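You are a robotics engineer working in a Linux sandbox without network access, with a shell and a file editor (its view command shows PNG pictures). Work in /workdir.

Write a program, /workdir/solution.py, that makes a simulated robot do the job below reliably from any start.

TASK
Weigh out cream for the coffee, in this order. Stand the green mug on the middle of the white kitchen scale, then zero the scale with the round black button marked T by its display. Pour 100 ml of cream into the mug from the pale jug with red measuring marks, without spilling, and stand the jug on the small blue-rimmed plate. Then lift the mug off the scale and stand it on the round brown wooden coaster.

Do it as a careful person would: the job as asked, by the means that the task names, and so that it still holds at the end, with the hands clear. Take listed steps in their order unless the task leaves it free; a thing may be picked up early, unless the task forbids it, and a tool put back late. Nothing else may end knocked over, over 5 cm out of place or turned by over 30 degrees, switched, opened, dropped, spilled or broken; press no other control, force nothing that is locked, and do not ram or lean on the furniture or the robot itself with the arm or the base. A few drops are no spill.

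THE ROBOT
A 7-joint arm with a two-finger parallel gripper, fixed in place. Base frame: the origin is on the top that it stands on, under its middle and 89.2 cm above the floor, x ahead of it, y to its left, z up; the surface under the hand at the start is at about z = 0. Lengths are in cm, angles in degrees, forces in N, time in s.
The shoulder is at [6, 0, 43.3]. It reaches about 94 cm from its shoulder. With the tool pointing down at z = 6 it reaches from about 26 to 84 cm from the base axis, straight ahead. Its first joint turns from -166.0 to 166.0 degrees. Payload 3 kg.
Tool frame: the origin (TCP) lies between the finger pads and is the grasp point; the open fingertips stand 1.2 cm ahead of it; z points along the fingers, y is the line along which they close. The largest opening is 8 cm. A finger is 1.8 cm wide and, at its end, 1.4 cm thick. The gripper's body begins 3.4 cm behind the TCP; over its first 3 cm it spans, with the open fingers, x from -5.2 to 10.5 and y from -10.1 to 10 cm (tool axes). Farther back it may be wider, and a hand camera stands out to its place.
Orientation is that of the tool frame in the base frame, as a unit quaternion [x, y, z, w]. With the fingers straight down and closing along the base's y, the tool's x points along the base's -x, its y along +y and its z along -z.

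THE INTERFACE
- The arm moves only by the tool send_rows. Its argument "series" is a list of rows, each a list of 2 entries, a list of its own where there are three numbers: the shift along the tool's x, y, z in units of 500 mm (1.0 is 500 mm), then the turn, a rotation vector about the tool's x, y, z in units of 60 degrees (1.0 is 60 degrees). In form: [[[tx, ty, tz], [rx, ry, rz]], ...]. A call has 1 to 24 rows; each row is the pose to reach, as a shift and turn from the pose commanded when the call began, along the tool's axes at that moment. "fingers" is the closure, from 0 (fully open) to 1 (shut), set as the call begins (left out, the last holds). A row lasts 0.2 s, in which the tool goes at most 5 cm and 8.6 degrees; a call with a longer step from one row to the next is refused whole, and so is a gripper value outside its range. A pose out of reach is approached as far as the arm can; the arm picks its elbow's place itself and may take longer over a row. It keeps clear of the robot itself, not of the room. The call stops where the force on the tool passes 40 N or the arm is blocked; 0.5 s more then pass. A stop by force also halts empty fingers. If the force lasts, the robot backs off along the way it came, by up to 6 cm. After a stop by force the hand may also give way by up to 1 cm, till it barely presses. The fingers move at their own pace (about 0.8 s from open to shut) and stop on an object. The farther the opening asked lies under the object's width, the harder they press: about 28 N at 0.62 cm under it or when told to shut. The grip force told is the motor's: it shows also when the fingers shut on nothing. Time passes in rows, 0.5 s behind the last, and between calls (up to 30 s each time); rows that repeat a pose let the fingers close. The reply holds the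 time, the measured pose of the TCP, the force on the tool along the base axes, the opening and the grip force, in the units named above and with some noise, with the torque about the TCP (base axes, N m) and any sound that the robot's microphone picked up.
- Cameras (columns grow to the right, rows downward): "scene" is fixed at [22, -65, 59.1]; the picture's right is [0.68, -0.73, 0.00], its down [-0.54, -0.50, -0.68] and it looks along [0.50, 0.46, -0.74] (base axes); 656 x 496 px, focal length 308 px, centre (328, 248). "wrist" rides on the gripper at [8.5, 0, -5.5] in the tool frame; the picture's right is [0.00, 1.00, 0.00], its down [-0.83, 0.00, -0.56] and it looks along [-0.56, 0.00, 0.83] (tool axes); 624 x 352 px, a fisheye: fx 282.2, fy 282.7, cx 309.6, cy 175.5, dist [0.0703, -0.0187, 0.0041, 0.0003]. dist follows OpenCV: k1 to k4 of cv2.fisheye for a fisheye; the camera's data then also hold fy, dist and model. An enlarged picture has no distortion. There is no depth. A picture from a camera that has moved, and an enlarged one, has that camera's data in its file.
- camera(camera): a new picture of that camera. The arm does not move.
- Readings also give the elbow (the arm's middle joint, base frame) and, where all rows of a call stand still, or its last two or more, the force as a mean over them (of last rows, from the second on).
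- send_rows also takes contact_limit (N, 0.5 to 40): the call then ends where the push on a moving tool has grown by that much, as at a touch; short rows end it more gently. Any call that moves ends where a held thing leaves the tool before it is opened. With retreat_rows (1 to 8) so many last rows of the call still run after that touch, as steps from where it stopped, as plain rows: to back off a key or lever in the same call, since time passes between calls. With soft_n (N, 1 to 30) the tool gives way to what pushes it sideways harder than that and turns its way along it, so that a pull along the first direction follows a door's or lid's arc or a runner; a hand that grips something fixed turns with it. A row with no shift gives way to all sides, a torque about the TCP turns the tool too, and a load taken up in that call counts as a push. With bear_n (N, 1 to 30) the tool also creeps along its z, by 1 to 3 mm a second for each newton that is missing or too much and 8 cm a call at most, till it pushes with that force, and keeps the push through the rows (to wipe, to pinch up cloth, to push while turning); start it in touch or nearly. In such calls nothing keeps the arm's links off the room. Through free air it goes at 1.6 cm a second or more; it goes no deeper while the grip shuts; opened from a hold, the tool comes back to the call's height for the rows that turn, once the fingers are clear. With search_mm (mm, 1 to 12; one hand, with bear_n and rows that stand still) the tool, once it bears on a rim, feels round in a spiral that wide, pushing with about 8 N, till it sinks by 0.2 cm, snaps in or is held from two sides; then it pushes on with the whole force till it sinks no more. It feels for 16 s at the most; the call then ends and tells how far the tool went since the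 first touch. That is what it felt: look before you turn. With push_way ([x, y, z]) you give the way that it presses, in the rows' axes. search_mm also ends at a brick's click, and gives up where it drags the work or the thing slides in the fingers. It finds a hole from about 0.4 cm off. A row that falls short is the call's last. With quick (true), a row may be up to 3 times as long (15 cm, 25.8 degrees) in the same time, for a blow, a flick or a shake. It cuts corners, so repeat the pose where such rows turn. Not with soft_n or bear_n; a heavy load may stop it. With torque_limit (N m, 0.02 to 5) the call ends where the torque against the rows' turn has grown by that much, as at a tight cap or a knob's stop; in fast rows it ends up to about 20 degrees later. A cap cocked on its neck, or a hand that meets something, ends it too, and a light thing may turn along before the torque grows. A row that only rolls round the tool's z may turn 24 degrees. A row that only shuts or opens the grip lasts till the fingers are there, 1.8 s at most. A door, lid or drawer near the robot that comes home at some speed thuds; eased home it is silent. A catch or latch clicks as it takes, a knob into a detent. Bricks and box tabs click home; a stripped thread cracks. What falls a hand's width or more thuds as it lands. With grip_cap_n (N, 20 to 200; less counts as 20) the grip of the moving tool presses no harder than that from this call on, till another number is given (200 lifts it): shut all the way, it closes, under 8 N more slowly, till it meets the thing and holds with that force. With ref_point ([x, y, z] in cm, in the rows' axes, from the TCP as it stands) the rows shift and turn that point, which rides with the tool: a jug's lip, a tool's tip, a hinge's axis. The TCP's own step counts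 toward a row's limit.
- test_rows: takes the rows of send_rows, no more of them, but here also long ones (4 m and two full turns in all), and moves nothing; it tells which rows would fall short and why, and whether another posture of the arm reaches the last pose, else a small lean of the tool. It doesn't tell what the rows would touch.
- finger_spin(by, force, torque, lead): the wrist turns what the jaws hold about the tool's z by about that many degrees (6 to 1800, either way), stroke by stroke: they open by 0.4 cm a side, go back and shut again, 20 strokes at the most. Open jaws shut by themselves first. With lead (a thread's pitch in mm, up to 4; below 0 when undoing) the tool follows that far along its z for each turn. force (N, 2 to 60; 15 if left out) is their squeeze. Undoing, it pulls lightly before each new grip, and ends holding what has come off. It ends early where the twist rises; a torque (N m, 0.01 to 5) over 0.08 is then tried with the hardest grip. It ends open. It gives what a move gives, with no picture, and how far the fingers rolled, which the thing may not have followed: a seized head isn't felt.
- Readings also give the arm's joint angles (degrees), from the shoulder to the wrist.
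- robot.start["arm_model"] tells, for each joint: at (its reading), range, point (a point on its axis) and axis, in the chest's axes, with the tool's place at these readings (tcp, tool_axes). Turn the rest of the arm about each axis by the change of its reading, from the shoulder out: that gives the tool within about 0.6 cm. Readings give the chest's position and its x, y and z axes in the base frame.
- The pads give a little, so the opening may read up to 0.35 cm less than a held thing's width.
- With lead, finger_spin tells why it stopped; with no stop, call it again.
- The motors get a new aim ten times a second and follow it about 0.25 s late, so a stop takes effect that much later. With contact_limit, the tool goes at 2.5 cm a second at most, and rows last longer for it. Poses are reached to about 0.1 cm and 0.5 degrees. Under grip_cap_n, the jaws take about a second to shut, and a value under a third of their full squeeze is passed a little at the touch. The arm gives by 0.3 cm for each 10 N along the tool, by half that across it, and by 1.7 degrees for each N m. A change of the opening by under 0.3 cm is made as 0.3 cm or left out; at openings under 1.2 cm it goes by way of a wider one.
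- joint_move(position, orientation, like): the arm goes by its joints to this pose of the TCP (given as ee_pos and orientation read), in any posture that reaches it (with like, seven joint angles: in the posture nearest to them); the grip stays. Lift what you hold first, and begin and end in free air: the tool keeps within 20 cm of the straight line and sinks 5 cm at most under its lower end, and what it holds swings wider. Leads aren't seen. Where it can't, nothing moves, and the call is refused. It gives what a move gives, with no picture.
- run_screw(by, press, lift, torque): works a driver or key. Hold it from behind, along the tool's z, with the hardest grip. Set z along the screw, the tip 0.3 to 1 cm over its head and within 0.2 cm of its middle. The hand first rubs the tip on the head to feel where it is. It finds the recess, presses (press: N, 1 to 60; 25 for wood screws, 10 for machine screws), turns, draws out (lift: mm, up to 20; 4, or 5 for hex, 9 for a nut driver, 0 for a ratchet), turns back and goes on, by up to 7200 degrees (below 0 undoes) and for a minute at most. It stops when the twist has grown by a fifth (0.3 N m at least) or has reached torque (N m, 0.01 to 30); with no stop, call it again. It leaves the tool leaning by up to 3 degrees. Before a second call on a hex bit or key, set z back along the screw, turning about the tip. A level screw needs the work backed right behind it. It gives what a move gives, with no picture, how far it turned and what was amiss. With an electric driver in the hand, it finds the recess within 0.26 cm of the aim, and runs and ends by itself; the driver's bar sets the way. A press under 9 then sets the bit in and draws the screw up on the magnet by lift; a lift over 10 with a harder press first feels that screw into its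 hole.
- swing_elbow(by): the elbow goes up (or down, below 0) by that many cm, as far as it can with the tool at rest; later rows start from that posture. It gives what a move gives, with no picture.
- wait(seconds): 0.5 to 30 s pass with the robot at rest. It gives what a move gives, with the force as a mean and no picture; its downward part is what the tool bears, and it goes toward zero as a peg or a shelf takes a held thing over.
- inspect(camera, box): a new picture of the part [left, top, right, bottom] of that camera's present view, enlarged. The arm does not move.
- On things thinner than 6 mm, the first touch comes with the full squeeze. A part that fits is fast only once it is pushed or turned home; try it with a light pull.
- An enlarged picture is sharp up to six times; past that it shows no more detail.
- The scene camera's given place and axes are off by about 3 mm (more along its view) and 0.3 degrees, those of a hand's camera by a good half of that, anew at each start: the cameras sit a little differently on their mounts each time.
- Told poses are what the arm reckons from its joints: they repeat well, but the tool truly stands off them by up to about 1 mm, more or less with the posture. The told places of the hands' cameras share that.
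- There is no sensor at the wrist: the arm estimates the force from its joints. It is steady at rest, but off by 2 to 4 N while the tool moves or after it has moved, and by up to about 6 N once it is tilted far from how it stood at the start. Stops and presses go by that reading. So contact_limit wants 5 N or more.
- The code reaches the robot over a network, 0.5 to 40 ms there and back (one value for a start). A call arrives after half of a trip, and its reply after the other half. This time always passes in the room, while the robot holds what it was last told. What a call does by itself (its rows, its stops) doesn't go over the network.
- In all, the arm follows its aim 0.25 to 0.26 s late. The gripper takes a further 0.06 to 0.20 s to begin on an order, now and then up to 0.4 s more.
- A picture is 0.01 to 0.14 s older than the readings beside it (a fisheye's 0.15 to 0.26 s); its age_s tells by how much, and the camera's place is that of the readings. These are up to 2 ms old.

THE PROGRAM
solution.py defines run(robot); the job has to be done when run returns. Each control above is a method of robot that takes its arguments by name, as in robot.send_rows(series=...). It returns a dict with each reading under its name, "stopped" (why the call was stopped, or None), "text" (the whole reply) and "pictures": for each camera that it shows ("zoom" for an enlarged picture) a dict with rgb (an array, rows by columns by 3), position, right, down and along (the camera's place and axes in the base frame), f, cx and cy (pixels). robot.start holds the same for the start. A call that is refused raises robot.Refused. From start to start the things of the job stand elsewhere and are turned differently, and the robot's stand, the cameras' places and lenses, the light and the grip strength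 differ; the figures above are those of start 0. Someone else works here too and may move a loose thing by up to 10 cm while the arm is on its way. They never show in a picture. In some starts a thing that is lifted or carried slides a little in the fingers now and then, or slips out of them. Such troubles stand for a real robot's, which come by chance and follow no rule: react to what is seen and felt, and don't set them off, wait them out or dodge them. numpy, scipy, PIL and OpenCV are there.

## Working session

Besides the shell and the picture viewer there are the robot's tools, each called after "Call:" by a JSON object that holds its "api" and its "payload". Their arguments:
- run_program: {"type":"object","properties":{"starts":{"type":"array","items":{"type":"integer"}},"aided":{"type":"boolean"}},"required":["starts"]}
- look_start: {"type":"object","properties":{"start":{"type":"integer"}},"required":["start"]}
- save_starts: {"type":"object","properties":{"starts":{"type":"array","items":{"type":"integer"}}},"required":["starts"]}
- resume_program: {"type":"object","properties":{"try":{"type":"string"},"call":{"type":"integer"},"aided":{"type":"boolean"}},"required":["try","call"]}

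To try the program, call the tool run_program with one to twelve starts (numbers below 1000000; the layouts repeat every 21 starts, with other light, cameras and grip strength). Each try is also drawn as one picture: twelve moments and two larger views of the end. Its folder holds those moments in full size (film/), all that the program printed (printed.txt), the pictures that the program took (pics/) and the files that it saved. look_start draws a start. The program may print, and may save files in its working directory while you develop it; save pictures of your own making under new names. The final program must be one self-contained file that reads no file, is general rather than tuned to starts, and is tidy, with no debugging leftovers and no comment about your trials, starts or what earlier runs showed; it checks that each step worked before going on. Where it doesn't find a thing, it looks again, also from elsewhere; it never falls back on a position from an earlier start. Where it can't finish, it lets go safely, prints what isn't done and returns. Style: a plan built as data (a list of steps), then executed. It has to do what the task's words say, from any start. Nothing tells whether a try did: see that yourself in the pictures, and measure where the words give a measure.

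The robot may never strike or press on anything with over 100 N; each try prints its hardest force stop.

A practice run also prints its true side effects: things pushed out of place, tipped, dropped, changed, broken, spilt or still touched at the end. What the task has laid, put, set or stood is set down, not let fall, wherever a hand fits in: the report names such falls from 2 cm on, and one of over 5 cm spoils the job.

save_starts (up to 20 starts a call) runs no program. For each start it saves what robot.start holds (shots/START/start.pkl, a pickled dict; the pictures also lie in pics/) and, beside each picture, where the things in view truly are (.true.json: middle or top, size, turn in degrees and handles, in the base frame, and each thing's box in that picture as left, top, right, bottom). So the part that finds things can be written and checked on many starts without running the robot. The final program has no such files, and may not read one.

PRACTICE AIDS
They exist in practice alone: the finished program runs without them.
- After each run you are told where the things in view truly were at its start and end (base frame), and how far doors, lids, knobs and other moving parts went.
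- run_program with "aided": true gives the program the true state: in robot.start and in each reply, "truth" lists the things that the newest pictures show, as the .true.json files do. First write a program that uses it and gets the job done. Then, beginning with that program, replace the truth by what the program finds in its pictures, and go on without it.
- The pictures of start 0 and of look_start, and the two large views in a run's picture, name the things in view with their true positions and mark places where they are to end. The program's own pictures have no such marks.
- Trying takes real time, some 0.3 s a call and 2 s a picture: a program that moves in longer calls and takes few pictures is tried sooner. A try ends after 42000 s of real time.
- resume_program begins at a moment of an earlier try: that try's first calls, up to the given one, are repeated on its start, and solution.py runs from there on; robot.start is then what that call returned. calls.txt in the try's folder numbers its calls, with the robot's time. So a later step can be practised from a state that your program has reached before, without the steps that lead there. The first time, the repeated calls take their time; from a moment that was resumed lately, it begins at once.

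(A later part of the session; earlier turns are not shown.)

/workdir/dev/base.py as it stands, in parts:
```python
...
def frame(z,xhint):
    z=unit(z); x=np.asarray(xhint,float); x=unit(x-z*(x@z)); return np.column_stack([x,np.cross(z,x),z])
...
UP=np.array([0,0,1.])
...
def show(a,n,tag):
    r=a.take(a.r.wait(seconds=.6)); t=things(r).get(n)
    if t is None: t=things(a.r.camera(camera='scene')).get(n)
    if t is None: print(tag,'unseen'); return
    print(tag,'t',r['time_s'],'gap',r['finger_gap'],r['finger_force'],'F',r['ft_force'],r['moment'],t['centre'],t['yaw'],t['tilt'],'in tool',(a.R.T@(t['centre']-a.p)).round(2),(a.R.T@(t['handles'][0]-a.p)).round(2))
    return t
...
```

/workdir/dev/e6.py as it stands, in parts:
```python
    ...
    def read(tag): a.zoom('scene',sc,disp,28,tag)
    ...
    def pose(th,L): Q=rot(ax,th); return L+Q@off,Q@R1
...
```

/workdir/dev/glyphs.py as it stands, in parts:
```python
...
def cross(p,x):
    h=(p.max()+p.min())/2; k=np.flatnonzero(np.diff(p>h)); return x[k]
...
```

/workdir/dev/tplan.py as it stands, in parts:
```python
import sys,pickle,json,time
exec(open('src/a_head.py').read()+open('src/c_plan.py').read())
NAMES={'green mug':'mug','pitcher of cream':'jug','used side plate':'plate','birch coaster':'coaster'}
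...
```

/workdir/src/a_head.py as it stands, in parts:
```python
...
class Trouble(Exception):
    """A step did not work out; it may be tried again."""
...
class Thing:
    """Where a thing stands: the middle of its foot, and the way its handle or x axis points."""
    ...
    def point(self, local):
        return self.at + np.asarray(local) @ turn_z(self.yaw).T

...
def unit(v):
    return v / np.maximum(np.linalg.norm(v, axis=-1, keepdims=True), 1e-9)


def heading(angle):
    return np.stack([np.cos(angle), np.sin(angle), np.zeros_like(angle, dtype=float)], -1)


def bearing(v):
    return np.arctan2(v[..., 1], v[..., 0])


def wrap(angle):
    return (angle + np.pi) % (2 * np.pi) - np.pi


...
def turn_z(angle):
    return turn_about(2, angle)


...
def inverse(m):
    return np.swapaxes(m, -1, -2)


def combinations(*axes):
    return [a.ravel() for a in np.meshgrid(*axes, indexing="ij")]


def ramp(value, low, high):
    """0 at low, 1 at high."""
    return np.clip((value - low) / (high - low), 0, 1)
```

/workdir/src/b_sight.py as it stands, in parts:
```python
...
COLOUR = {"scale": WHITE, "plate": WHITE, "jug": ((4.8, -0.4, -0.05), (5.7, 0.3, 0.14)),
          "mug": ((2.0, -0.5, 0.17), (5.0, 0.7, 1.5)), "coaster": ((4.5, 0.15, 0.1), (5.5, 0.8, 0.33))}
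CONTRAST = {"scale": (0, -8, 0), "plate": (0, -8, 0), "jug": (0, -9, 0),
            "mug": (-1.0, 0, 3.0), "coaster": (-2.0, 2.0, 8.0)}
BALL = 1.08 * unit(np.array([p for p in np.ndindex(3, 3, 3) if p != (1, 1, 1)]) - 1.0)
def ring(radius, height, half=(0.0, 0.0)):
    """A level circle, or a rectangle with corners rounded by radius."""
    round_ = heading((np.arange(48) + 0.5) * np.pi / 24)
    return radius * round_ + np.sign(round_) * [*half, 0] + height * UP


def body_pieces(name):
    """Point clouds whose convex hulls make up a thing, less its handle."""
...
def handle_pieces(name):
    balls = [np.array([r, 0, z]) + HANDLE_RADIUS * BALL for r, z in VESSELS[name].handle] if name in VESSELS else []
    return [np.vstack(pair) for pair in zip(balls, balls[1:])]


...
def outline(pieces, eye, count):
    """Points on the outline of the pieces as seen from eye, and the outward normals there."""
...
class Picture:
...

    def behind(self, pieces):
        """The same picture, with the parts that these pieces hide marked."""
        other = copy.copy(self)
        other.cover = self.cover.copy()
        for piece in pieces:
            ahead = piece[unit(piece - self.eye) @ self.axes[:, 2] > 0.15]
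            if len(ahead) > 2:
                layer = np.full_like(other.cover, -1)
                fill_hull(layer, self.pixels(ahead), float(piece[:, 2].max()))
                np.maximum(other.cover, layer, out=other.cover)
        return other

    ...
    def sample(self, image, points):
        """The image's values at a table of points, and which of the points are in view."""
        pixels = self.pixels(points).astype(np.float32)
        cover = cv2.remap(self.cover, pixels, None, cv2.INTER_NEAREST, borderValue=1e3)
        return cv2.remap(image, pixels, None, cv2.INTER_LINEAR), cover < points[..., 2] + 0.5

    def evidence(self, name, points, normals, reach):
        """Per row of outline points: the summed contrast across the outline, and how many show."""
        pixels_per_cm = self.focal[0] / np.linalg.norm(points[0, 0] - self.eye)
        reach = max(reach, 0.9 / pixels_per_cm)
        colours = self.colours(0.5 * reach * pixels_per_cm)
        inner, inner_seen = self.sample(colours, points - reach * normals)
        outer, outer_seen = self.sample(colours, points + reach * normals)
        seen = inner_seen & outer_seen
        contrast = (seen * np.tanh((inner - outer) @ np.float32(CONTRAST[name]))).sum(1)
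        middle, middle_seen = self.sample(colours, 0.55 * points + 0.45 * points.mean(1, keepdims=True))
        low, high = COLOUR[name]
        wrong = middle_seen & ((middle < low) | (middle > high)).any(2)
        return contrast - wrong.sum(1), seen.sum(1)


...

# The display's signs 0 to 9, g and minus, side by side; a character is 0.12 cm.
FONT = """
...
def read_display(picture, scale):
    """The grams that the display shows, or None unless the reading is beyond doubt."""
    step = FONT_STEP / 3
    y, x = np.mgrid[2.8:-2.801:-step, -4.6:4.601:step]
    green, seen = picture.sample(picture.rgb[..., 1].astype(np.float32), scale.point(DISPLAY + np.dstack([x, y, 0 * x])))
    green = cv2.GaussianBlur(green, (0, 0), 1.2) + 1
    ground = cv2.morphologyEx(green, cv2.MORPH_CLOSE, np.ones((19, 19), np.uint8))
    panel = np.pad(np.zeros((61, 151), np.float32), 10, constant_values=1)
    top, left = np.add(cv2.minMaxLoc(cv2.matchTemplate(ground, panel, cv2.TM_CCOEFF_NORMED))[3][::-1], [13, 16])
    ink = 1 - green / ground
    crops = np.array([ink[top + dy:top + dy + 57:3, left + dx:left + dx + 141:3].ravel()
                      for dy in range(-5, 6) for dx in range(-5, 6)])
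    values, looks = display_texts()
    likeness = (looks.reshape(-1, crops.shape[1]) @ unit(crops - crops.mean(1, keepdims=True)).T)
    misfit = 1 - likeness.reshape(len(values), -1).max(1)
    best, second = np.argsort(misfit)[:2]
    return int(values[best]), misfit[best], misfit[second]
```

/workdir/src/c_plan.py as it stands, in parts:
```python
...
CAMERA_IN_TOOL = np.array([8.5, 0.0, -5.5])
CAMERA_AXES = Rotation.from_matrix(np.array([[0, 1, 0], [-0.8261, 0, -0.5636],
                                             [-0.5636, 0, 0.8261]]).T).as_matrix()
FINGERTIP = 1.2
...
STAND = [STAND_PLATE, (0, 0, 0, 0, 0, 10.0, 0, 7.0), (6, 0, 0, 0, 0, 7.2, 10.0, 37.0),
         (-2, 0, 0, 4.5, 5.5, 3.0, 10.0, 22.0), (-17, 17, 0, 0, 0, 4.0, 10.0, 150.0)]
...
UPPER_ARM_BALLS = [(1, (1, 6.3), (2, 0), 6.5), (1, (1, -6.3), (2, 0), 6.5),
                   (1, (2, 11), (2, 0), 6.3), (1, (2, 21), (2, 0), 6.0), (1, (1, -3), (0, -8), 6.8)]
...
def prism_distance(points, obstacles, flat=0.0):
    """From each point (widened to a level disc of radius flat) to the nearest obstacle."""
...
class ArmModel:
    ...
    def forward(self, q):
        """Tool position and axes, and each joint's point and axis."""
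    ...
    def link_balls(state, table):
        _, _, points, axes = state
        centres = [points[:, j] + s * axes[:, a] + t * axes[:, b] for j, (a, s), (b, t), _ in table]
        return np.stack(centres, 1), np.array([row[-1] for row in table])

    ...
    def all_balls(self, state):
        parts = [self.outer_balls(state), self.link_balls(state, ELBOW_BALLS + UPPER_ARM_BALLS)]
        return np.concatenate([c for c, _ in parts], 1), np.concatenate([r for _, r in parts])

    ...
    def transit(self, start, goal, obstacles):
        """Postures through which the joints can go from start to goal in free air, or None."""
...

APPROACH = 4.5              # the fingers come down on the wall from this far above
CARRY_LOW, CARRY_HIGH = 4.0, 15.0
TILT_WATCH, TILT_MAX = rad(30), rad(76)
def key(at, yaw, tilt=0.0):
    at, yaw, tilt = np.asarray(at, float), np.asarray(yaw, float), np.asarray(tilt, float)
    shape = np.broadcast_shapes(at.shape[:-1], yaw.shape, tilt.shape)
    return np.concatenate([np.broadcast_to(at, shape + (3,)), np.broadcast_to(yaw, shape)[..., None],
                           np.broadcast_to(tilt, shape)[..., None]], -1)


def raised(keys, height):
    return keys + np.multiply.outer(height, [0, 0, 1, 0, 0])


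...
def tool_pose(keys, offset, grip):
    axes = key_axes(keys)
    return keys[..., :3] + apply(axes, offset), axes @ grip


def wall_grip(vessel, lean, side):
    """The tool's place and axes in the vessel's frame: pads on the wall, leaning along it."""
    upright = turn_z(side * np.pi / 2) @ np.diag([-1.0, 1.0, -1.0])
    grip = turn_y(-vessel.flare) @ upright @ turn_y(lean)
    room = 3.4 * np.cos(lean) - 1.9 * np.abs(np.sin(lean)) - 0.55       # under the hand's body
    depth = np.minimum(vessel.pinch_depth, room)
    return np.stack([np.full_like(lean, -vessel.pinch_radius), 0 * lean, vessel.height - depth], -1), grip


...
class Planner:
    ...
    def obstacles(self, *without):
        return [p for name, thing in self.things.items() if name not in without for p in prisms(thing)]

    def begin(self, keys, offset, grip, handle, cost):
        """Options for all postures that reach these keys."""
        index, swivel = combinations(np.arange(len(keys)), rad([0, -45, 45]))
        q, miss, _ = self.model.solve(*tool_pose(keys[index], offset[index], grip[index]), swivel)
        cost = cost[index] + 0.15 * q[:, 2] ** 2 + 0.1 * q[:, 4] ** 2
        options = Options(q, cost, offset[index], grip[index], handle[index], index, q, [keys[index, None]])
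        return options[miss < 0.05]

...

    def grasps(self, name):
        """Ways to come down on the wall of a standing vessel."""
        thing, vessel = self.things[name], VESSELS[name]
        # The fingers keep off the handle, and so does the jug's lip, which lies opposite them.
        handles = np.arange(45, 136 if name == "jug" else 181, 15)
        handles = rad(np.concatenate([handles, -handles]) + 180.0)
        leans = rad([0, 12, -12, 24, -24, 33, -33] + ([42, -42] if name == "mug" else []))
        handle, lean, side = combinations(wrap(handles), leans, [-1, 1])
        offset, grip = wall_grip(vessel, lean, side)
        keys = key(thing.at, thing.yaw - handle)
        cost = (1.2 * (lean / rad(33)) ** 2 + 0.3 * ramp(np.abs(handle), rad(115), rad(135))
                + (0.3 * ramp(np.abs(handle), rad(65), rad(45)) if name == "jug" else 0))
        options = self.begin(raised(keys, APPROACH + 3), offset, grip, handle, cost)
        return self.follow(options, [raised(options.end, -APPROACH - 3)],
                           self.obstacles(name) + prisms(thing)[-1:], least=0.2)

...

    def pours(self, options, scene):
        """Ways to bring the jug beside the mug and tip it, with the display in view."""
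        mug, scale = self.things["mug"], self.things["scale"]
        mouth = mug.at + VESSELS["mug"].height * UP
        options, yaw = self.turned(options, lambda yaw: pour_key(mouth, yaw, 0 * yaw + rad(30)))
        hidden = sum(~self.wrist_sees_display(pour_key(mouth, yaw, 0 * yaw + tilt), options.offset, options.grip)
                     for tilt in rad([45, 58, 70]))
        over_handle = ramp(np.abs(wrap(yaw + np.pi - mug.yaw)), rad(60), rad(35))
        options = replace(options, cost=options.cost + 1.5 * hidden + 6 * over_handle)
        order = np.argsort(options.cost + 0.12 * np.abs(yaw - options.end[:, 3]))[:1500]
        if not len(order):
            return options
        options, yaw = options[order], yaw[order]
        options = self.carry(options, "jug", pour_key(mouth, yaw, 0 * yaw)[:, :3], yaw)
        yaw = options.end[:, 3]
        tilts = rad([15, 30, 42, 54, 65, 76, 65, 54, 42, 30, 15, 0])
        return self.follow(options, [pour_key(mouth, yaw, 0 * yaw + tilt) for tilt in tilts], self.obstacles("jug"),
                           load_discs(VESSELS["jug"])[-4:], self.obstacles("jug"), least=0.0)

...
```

View /workdir/dev/m.png

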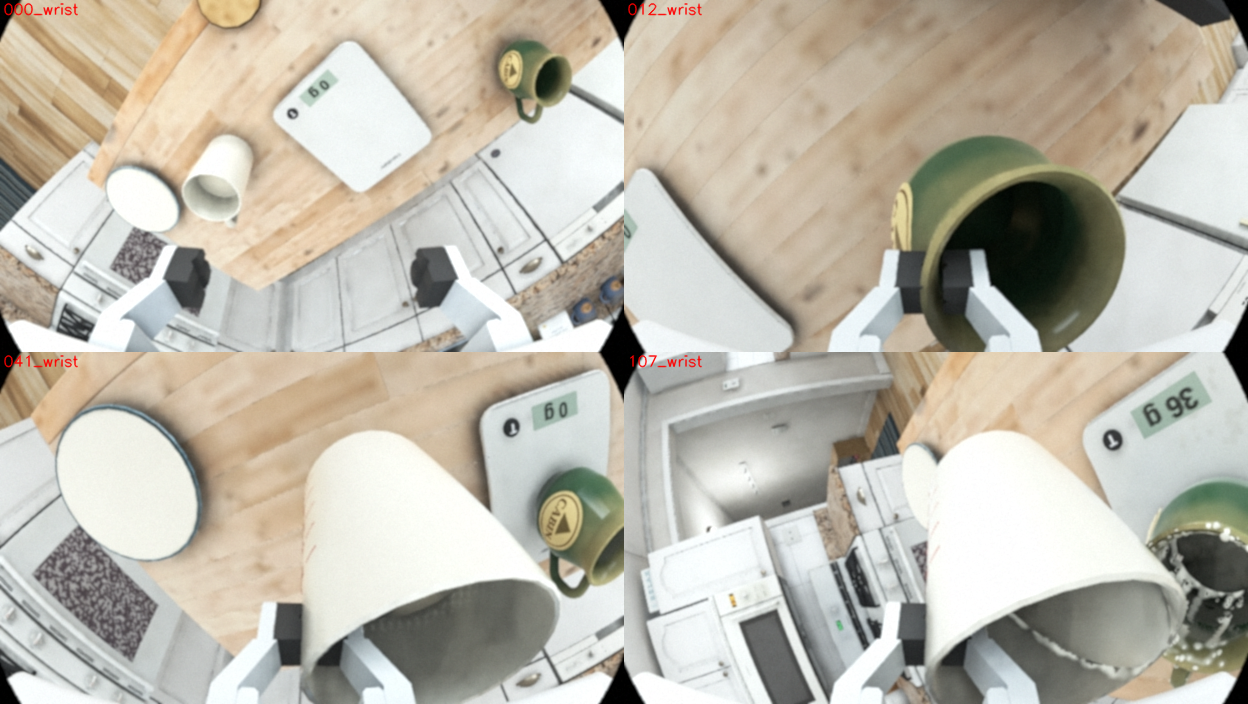

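```bash
cd /workdir; python3 - <<'E'
s=open('src/b_sight.py').read()
a=s.index('    def evidence(self'); b=s.index("# The display's signs")
s=s[:a]+'''    def contrast(self, points, normals, reach, weights):
        """Per row of edge points: the contrast across the edge (up to 1 a point), and how many show."""
        pixels_per_cm = self.focal[0] / np.linalg.norm(points[0].mean(0) - self.eye)
        reach = max(reach, 0.9 / pixels_per_cm)
        colours = self.colours(0.5 * reach * pixels_per_cm)
        inner, inner_seen = self.sample(colours, points - reach * normals)
        outer, outer_seen = self.sample(colours, points + reach * normals)
        seen = inner_seen & outer_seen
        return (seen * np.tanh((inner - outer) @ np.float32(weights))).sum(1), seen.sum(1)

    def off_colour(self, points, name):
        """Per row of points: how many show a colour that the thing does not have."""
        colours, seen = self.sample(self.colours(1.5), points)
        low, high = COLOUR[name]
        return (seen & ((colours < low) | (colours > high)).any(2)).sum(1)


def near_lip(name, eye, count):
    """The inner edge of a vessel's rim on the side of the eye, where the shaded inside begins."""
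    vessel = VESSELS[name]
    round_ = heading(bearing(eye) + np.linspace(-1.2, 1.2, count))
    points = (vessel.rim - vessel.wall) * round_ + vessel.height * UP
    return points, unit(np.cross(points - eye, np.cross(UP, round_)))


def match(pictures, name, at, axes, reach, count=48):
    """How well a thing fits the pictures (up to about 1) in each of several poses near each other."""
    total = seen = 0
    middle = len(at) // 2
    for picture in pictures:
        eye = (picture.eye - at[middle]) @ axes[middle]
        points, normals = outline(body_pieces(name), eye, count)
        edges = [(points, normals, CONTRAST[name])]
        if name in VESSELS:
            edges.append((*near_lip(name, eye, count // 4), (-6, 0, 0)))
        for edge, across, weights in edges:
            contrast, shown = picture.contrast(at[:, None] + edge @ inverse(axes), across @ inverse(axes), reach, weights)
            total, seen = total + contrast, seen + shown
        inside = 0.55 * points + 0.45 * points.mean(0)
        total = total - picture.off_colour(at[:, None] + inside @ inverse(axes), name)
    return total / (seen + 0.2 * count)


def best_near(pictures, name, centre, taken, half=12.0):
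    """The best place for a thing in the square round centre, clear of the prisms that are taken."""
    x, y = combinations(*[np.arange(-half, half + 0.1, 1.0)] * 2)
    at = centre + np.stack([x, y, 0 * x], 1)
    crowded = prism_distance(at + 0.3 * UP, taken) < FOOTPRINT[name] - 1
    best = Thing(name, centre, score=-1.0)
    for yaw in rad(np.arange(0, 180, 10) if name == "scale" else [0]):
        scores = match(pictures, name, at, turn_z(yaw + 0 * x), 1.0, 32) - 2 * crowded
        if scores.max() > best.score:
            best = Thing(name, at[scores.argmax()], yaw, scores.max())
    return best


def refine(pictures, thing):
    """Home in on the best fit by ever finer steps."""
    x, y, turn = combinations(*[np.arange(-2, 3)] * 2, np.arange(-2, 3) if thing.name == "scale" else [0])
    for step in (0.5, 0.25, 0.12, 0.06, 0.03):
        at, yaw = thing.at + step * np.stack([x, y, 0 * x], 1), thing.yaw + turn * step / 12
        scores = match(pictures, thing.name, at, turn_z(yaw), max(1.2 * step, 0.2), 160)
        best = scores.argmax()
        thing = Thing(thing.name, at[best], yaw[best], scores[best])
    return thing


def facing(picture, thing):
    """The thing with its true yaw, which the outline of its body leaves open."""
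    if thing.name == "scale":
        marks = np.array([BUTTON + [0.5, 0, 0], BUTTON - [0.5, 0, 0], DISPLAY + [2.6, 0, 0], DISPLAY - [2.6, 0, 0]])
        yaws = thing.yaw + np.array([0, np.pi])
        colours, seen = picture.sample(picture.colours(1), thing.at + marks @ inverse(turn_z(yaws)))
        return replace(thing, yaw=wrap(yaws[np.argmin(np.where(seen, colours[..., 0], 5.2).sum(1))]))
    if thing.name in DISCS:
        return thing
    past_body = picture.behind([thing.at + piece for piece in body_pieces(thing.name)], in_front=True)
    yaws, scores = rad(np.arange(-180, 180, 4)), []
    for yaw in yaws:
        points, normals = outline([thing.at + piece @ turn_z(yaw).T for piece in handle_pieces(thing.name)], picture.eye, 60)
        contrast, seen = past_body.contrast(points[None], normals[None], 0.4, CONTRAST[thing.name])
        scores.append(contrast[0] - 0.2 * seen[0])
    return replace(thing, yaw=yaws[np.argmax(scores)])


'''+s[b:]
s=s.replace('''    def behind(self, pieces):''','''    def behind(self, pieces, in_front=False):''').replace('float(piece[:, 2].max()))','1e3 if in_front else float(piece[:, 2].max()))')
s=s.replace('''    return int(values[best]), misfit[best], misfit[second]
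''','''    sure = seen[top:top + 52, left:left + 141].all() and misfit[best] < min(0.12, 0.85 * misfit[second])
    return int(values[best]) if sure else None
''')
open('src/b_sight.py','w').write(s)

c=open('src/c_plan.py').read()
c=c.replace('''APPROACH = 4.5              # the fingers come down on the wall from this far above
''','''APPROACH = 9.0              # the fingers come down on a wall from this far above
DOWN = np.diag([-1.0, 1.0, -1.0])
''').replace('APPROACH + 3','APPROACH').replace('-APPROACH - 3','-APPROACH').replace('np.diag([-1.0, 1.0, -1.0])\n    grip','DOWN\n    grip')
c=c.replace('def pours(self, options, scene):','def pours(self, options):')
c=c.replace('''    def begin(self, keys, offset, grip, handle, cost):
        """Options for all postures that reach these keys."""
''','''    def begin(self, keys, offset, grip, handle, cost):
        """Options for all postures that reach these keys."""
        n = len(keys)
        offset, grip, handle = np.broadcast_to(offset, (n, 3)), np.broadcast_to(grip, (n, 3, 3)), handle + np.zeros(n)
''')
c=c.replace('''    def grasps(self, name):''','''    def views(self, points, distances, q):
        """Postures near q from which the wrist camera looks steeply down on the points."""
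        yaw, tilt, distance = combinations(rad(np.arange(0, 360, 30)), rad([-12, 0, 10, 20]), distances)
        gaze = np.array([np.sin(rad(26)), 0, -np.cos(rad(26))])
        keys, offset = key(points.mean(0), yaw, tilt), -distance[:, None] * gaze - DOWN @ CAMERA_IN_TOOL
        p, axes = tool_pose(keys, offset, DOWN)
        sight = points[:, None] + np.geomspace(0.03, 0.9, 14)[:, None] * ((p + axes @ CAMERA_IN_TOOL)[:, None] - points)[:, :, None]
        blocked = (prism_distance(sight, STAND + self.obstacles()).min(2) < 0.05).mean(1)
        cost = 1.5 * ramp(tilt, rad(12), rad(-12)) + 6 * blocked + 0.03 * (distance - distances[0])
        options = self.begin(keys, offset, DOWN, 0.0, cost)
        cost = self.model.cost(options.q, self.model.forward(options.q), self.obstacles(), 4.0, 9.0)
        options = replace(options, cost=options.cost + cost + 0.25 * np.linalg.norm(options.q - q, axis=1))
        return options[np.isfinite(cost)]

    def presses(self, point, q):
        """Ways to bring the shut fingertips down on a point."""
        yaw, tilt = combinations(rad(np.arange(0, 360, 15)), rad([0, 7, -7]))
        options = self.begin(key(point + 17 * UP, yaw, tilt), FINGERTIP * UP, DOWN, 0.0, 8 * np.abs(tilt))
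        options = replace(options, cost=options.cost + 0.15 * np.linalg.norm(options.q - q, axis=1))
        return self.follow(options, [raised(options.end, -17)], self.obstacles("scale"))

    def grasps(self, name):''')
open('src/c_plan.py','w').write(c)
E
cat > src/d_arm.py <<'E'
# ---------------------------------------------------------------------------------------------
# The robot: motions and pictures
# ---------------------------------------------------------------------------------------------

AJAR, SHUT = 0.7, 1.0       # closures: 2.4 cm open, and pinching


@dataclass
class Frame:
    """A frame that rides with the tool: where it is now, and the tool's place and axes in it."""
    key: np.ndarray
    offset: np.ndarray
    grip: np.ndarray


class Arm:
    def __init__(self, robot):
        self.robot, self.model = robot, ArmModel(robot.start)
        self.lens = Picture(robot.start["pictures"]["wrist"])
        self.scene_lens = Picture(robot.start["pictures"]["scene"])
        self.note(robot.start)
        self.aim = self.p, self.axes

    def note(self, reply):
        self.p, self.axes = np.array(reply["ee_pos"]), Rotation.from_quat(reply["orientation"]).as_matrix()
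        self.q, self.gap, self.time = rad(reply["joint angles"]), reply["finger_gap"], reply["time_s"]
        return reply

    def wait(self, seconds):
        return self.note(self.robot.wait(seconds=seconds))

    def fingers(self, closure):
        self.note(self.robot.send_rows(series=[[[0, 0, 0], [0, 0, 0]]] * 4, fingers=closure))

    def rows(self, p, axes):
        """The poses as rows from the pose last commanded."""
        shifts = (p - self.aim[0]) @ self.aim[1] / 50
        turns = Rotation.from_matrix(self.aim[1].T @ axes).as_rotvec(degrees=True) / 60
        return np.stack([shifts, turns], 1).tolist()

    def glide(self, frame, goal, pace=2.5, **options):
        """Take the frame to the goal key at up to pace cm a row. Returns why it stopped short, if it did."""
        start = frame.key
        p, axes = tool_pose(start + np.linspace(0, 1, 9)[:, None] * (goal - start), frame.offset, frame.grip)
        # Whatever the tool is off the start of the path fades out along it.
        off, askew = self.aim[0] - p[0], Rotation.from_matrix(self.aim[1] @ axes[0].T).as_rotvec()
        length = np.linalg.norm(np.diff(p, axis=0), axis=1).sum() + np.linalg.norm(off)
        turn = np.linalg.norm((goal - start)[3:]) + np.linalg.norm(askew)
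        effort = max(length / pace, turn / rad(min(2.5 * pace, 8)))
        if effort < 0.02:
            return None
        calls = int(np.ceil(effort / 15))
        for call in range(calls):
            t = np.linspace(0, 1, int(np.ceil(1.55 * effort / calls)) + 1)[1:]
            t = (call + t * t * (3 - 2 * t)) / calls
            p, axes = tool_pose(start + t[:, None] * (goal - start), frame.offset, frame.grip)
            p, axes = p + np.outer(1 - t, off), Rotation.from_rotvec(np.outer(1 - t, askew)).as_matrix() @ axes
            reply = self.note(self.robot.send_rows(series=self.rows(p, axes), **options))
            frame.key, self.aim = start + t[-1] * (goal - start), (p[-1], axes[-1])
            if reply["stopped"] or np.linalg.norm(self.p - p[-1]) > 0.8:
                self.aim = self.p, self.axes
                frame.key = self.measured_key(frame)
                return reply["stopped"] or "the arm fell short"
        return None

    def measured_key(self, frame):
        """Where the readings put the frame."""
        axes = self.axes @ frame.grip.T
        yaw = frame.key[3] + wrap(bearing(axes[:, 1]) - np.pi / 2 - frame.key[3])
        return key(self.p - axes @ frame.offset, yaw, np.arctan2(-axes[2, 0], axes[2, 2]))

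    def follow(self, frame, keys, pace=2.5):
        for goal in keys:
            stopped = self.glide(frame, goal, pace)
            if stopped:
                raise Trouble(f"a move was cut short ({stopped})")

    def can_follow(self, frame, keys):
        """Ask the robot whether it would get along the keys."""
        legs = np.vstack([frame.key, keys])
        marks = np.append(0, np.cumsum(np.abs(np.diff(legs, axis=0)) @ [1, 1, 1, 20, 20] + 1e-6))
        dense = np.stack([np.interp(np.linspace(0, marks[-1], 25)[1:], marks, column) for column in legs.T], 1)
        return not self.robot.test_rows(series=self.rows(*tool_pose(dense, frame.offset, frame.grip))).get("would fall short")

    def travel(self, options, obstacles):
        """Go through free air to where the cheapest option begins that can be reached."""
        options = options.best(12)
        for i, goal in enumerate(options.first_q):
            way = self.model.transit(self.q, goal, obstacles)
            try:
                for q in way or []:
                    p, axes = (pose[0] for pose in self.model.forward(q[None])[:2])
                    reply = self.note(self.robot.joint_move(position=p.tolist(), like=np.degrees(q).tolist(),
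                                                            orientation=Rotation.from_matrix(axes).as_quat().tolist()))
                    self.aim = (self.p, self.axes) if reply["stopped"] else (p, axes)
                    if reply["stopped"]:
                        raise Trouble(f"a free move was cut short ({reply['stopped']})")
            except self.robot.Refused:
                continue
            if way:
                return options[[i]], Frame(options.paths[0][i, 0], options.offset[i], options.grip[i])
        raise Trouble("the arm finds no way there")

    def own_pieces(self, camera):
        """The parts of the robot that can hide things from this camera."""
        state = self.model.forward(self.q[None])
        centres, radii = self.model.all_balls(state) if camera == "scene" else self.model.link_balls(state, UPPER_ARM_BALLS)
        pieces = [centre + radius * BALL for centre, radius in zip(centres[0], radii)]
        pieces += [np.vstack([ring(rounding, z, (length, width)) for z in (bottom, min(top, 90))]) + [x, y, 0]
                   for x, y, _, length, width, rounding, bottom, top in STAND]
        for side in (-1, 1):
            finger = [(x, side * (self.gap / 2 + y), z) for x in (-1.1, 1.1)
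                      for y, z in ((-0.1, 1.3), (1.6, 1.3), (-0.1, -0.9), (3.2, -3.4), (1.0, -3.4))]
            pieces.append(self.p + np.array(finger) @ self.axes.T)
        palm = [(x, y, -3.3) for x in (-2.2, 2.2) for y in (-10.3, 0, 10.3)]
        return pieces + [self.p + np.array(half) @ self.axes.T for half in (palm[:2] + palm[3:5], palm[1:3] + palm[4:])]

    def picture(self, camera):
        reply = self.note(self.robot.camera(camera=camera))
        return Picture(reply["pictures"][camera]).behind(self.own_pieces(camera))

    def close_up(self, camera, points):
        """An enlarged picture of the points, or None if they are out of the camera's view."""
        lens = self.scene_lens
        if camera == "wrist":
            lens = self.lens
            lens.eye, lens.axes = self.p + self.axes @ CAMERA_IN_TOOL, self.axes @ CAMERA_AXES
        pixels = lens.pixels(points)
        middle, half = (pixels.max(0) + pixels.min(0)) / 2, max(0.6 * np.ptp(pixels, axis=0).max(), 30)
        if (middle < 5).any() or (middle > lens.size - 5).any():
            return None
        box = np.clip([middle - half, middle + half], 0, lens.size).astype(int).ravel().tolist()
        reply = self.note(self.robot.inspect(camera=camera, box=box))
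        return Picture(reply["pictures"]["zoom"]).behind(self.own_pieces(camera))
E
python3 - <<'E'
import pickle
st=pickle.load(open('/workdir/shots/0/start.pkl','rb')); print(st['text'])
E
cat runs/009_start0/printed.txt | head -30 | cut -c1-300
```

```text
time_s: 0.0
ee_pos: [35.17, -33.45, 36.61]
orientation: [0.0, 1.0, 0.0, 0.0]
ft_force: [0.0, 0.0, 0.0]
moment: [0.0, 0.0, 0.0]
finger_gap: 8.0
finger_force: 0.0
joint angles: [-47.3, -12.9, -1.6, 143.4, -0.5, 49.5, -48.6]
elbow: [6.5, -0.92, 75.91]
chest position: [0.01, -0.01, 43.3]
chest axes: [[1.0, 0.0004, 0.0], [-0.0004, 1.0, 0.0], [0.0, 0.0, 1.0]]
jp [33.1 -2.8 23. ] e 0.00 [ -7.  -9.   0. 161.   3.  54. -16.] [-6.5, -8.7, -0.5, 161.4, 2.5, 53.3, -15.6] dt 2.1 None fkerr [ 0.01 -0.02 -0.01]
at t 7.7 gap 2.4 0.1 F [1.1, -0.5, 2.9] [0.15, -0.08, -0.04] [34.5, 0.9, 4.9] 5.0 0 in tool [-3.54  2.91  3.47] [-8.26  3.01  0.06]
shut t 10.8 gap 0.58 28.6 F [1.3, 0.5, 2.5] [0.1, -0.11, -0.1] [34.2, 1.0, 5.0] 9.0 1 in tool [-3.23  3.06  3.5 ] [-7.9   3.58  0.15]
lifted t 13.4 gap 0.58 27.9 F [0.9, -0.3, -3.5] [-0.03, 0.11, -0.09] [34.1, 0.9, 9.9] 9.0 1 in tool [-3.28  3.04  3.54] [-7.96  3.6   0.21]
stopped stopped in row 10: the force on the tool changed by as much as was asked; the commanded pose now lies on the row's line, as far along as the tool got
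[ 0.04119239 -0.02096332  0.06      ]
down t 22.1 gap 0.58 28.2 F [0.3, -1.1, -1.9] [-0.05, -0.06, -0.05] [47.6, -24.3, 6.8] 19.0 1 in tool [-3.28  3.06  3.54] [-8.02  3.61  0.19]
free t 26.4 gap 2.38 0.0 F [2.3, -0.3, 0.4] [-0.02, 0.05, -0.05] [47.6, -24.2, 6.7] 20.0 0 in tool [-8.37  1.39 14.29] [-13.02   2.03  10.99]
[ 45.95553791 -24.79853525   0.        ] [ 46.2 -24.8   1.8]
jp [ 42.7 -36.   24.1] e 0.00 [ -45.   12.    0.  135.   -0.   33. -117.] [-41.9, 12.2, -2.5, 134.7, 1.0, 33.3, -117.7] dt 2.5 None fkerr [-0.01  0.05 -0.05]
stopped stopped in row 9: the force on the tool changed by as much as was asked; the commanded pose now lies on the row's line, as far along as the tool got
jp [ 52.5 -51.4  24.3] e 0.00 [-47.  37.  -0.  93.   0.  50. -67.] [-47.4, 37.5, -0.6, 92.6, 0.6, 49.9, -67.2] dt 1.9 None fkerr [-0.04  0.   -0.04]
lifted t 48.0 gap 0.46 27.6 F [-0.6, 0.2, -6.7] [-0.17, -0.19, 0.03] [53.1, -47.2, 13.8] 12.0 1 in tool [-1.94  3.76  4.44] [-7.72  3.04  4.43]
pour dir [0.01745241 0.9998477  0.        ]
52.0 57.2 53  [44.5, 53.0, -73.7, 144.3, -45.6, 0.5, 33.7]
53.0 66.6 54  [45.6, 53.8, -73.9, 144.4, -45.2, 1.5, 34.5]
54.0 75.9 55  [45.9, 54.3, -74.1, 144.4, -45.1, 1.6, 34.7]
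55.0 85.3 56 .0]] [47.4, 55.9, -74.5, 144.6, -44.8, 1.9, 35.6]
56.0 94.7 57  [47.9, 56.5, -74.5, 144.7, -44.7, 2.4, 35.8]
57.0 104.1 58  [49.1, 57.6, -75.1, 145.1, -44.4, 2.1, 36.8]
58.0 113.5 59  [49.9, 59.4, -75.3, 145.2, -44.3, 1.6, 37.6]
59.0 122.9 60  [50.6, 59.7, -75.3, 145.3, -44.0, 2.7, 38.0]
60.0 132.3 61  [51.5, 60.9, -75.3, 145.4, -43.7, 3.0, 38.7]
61.0 141.7 62  [52.2, 61.8, -75.5, 145.6, -43.5, 3.0, 39.4]
62.0 151.1 63  [52.9, 62.5, -75.6, 145.7, -43.4, 3.7, 39.7]
after t 165.3 gap 0.46 27.9 F [0.0, -0.2, -4.6] [-0.04, 0.05, 0.02] [47.8, -35.8, 15.8] -8.0 1 in tool [-1.91  3.79  4.38] [-7.73  3.11  4.37]
```

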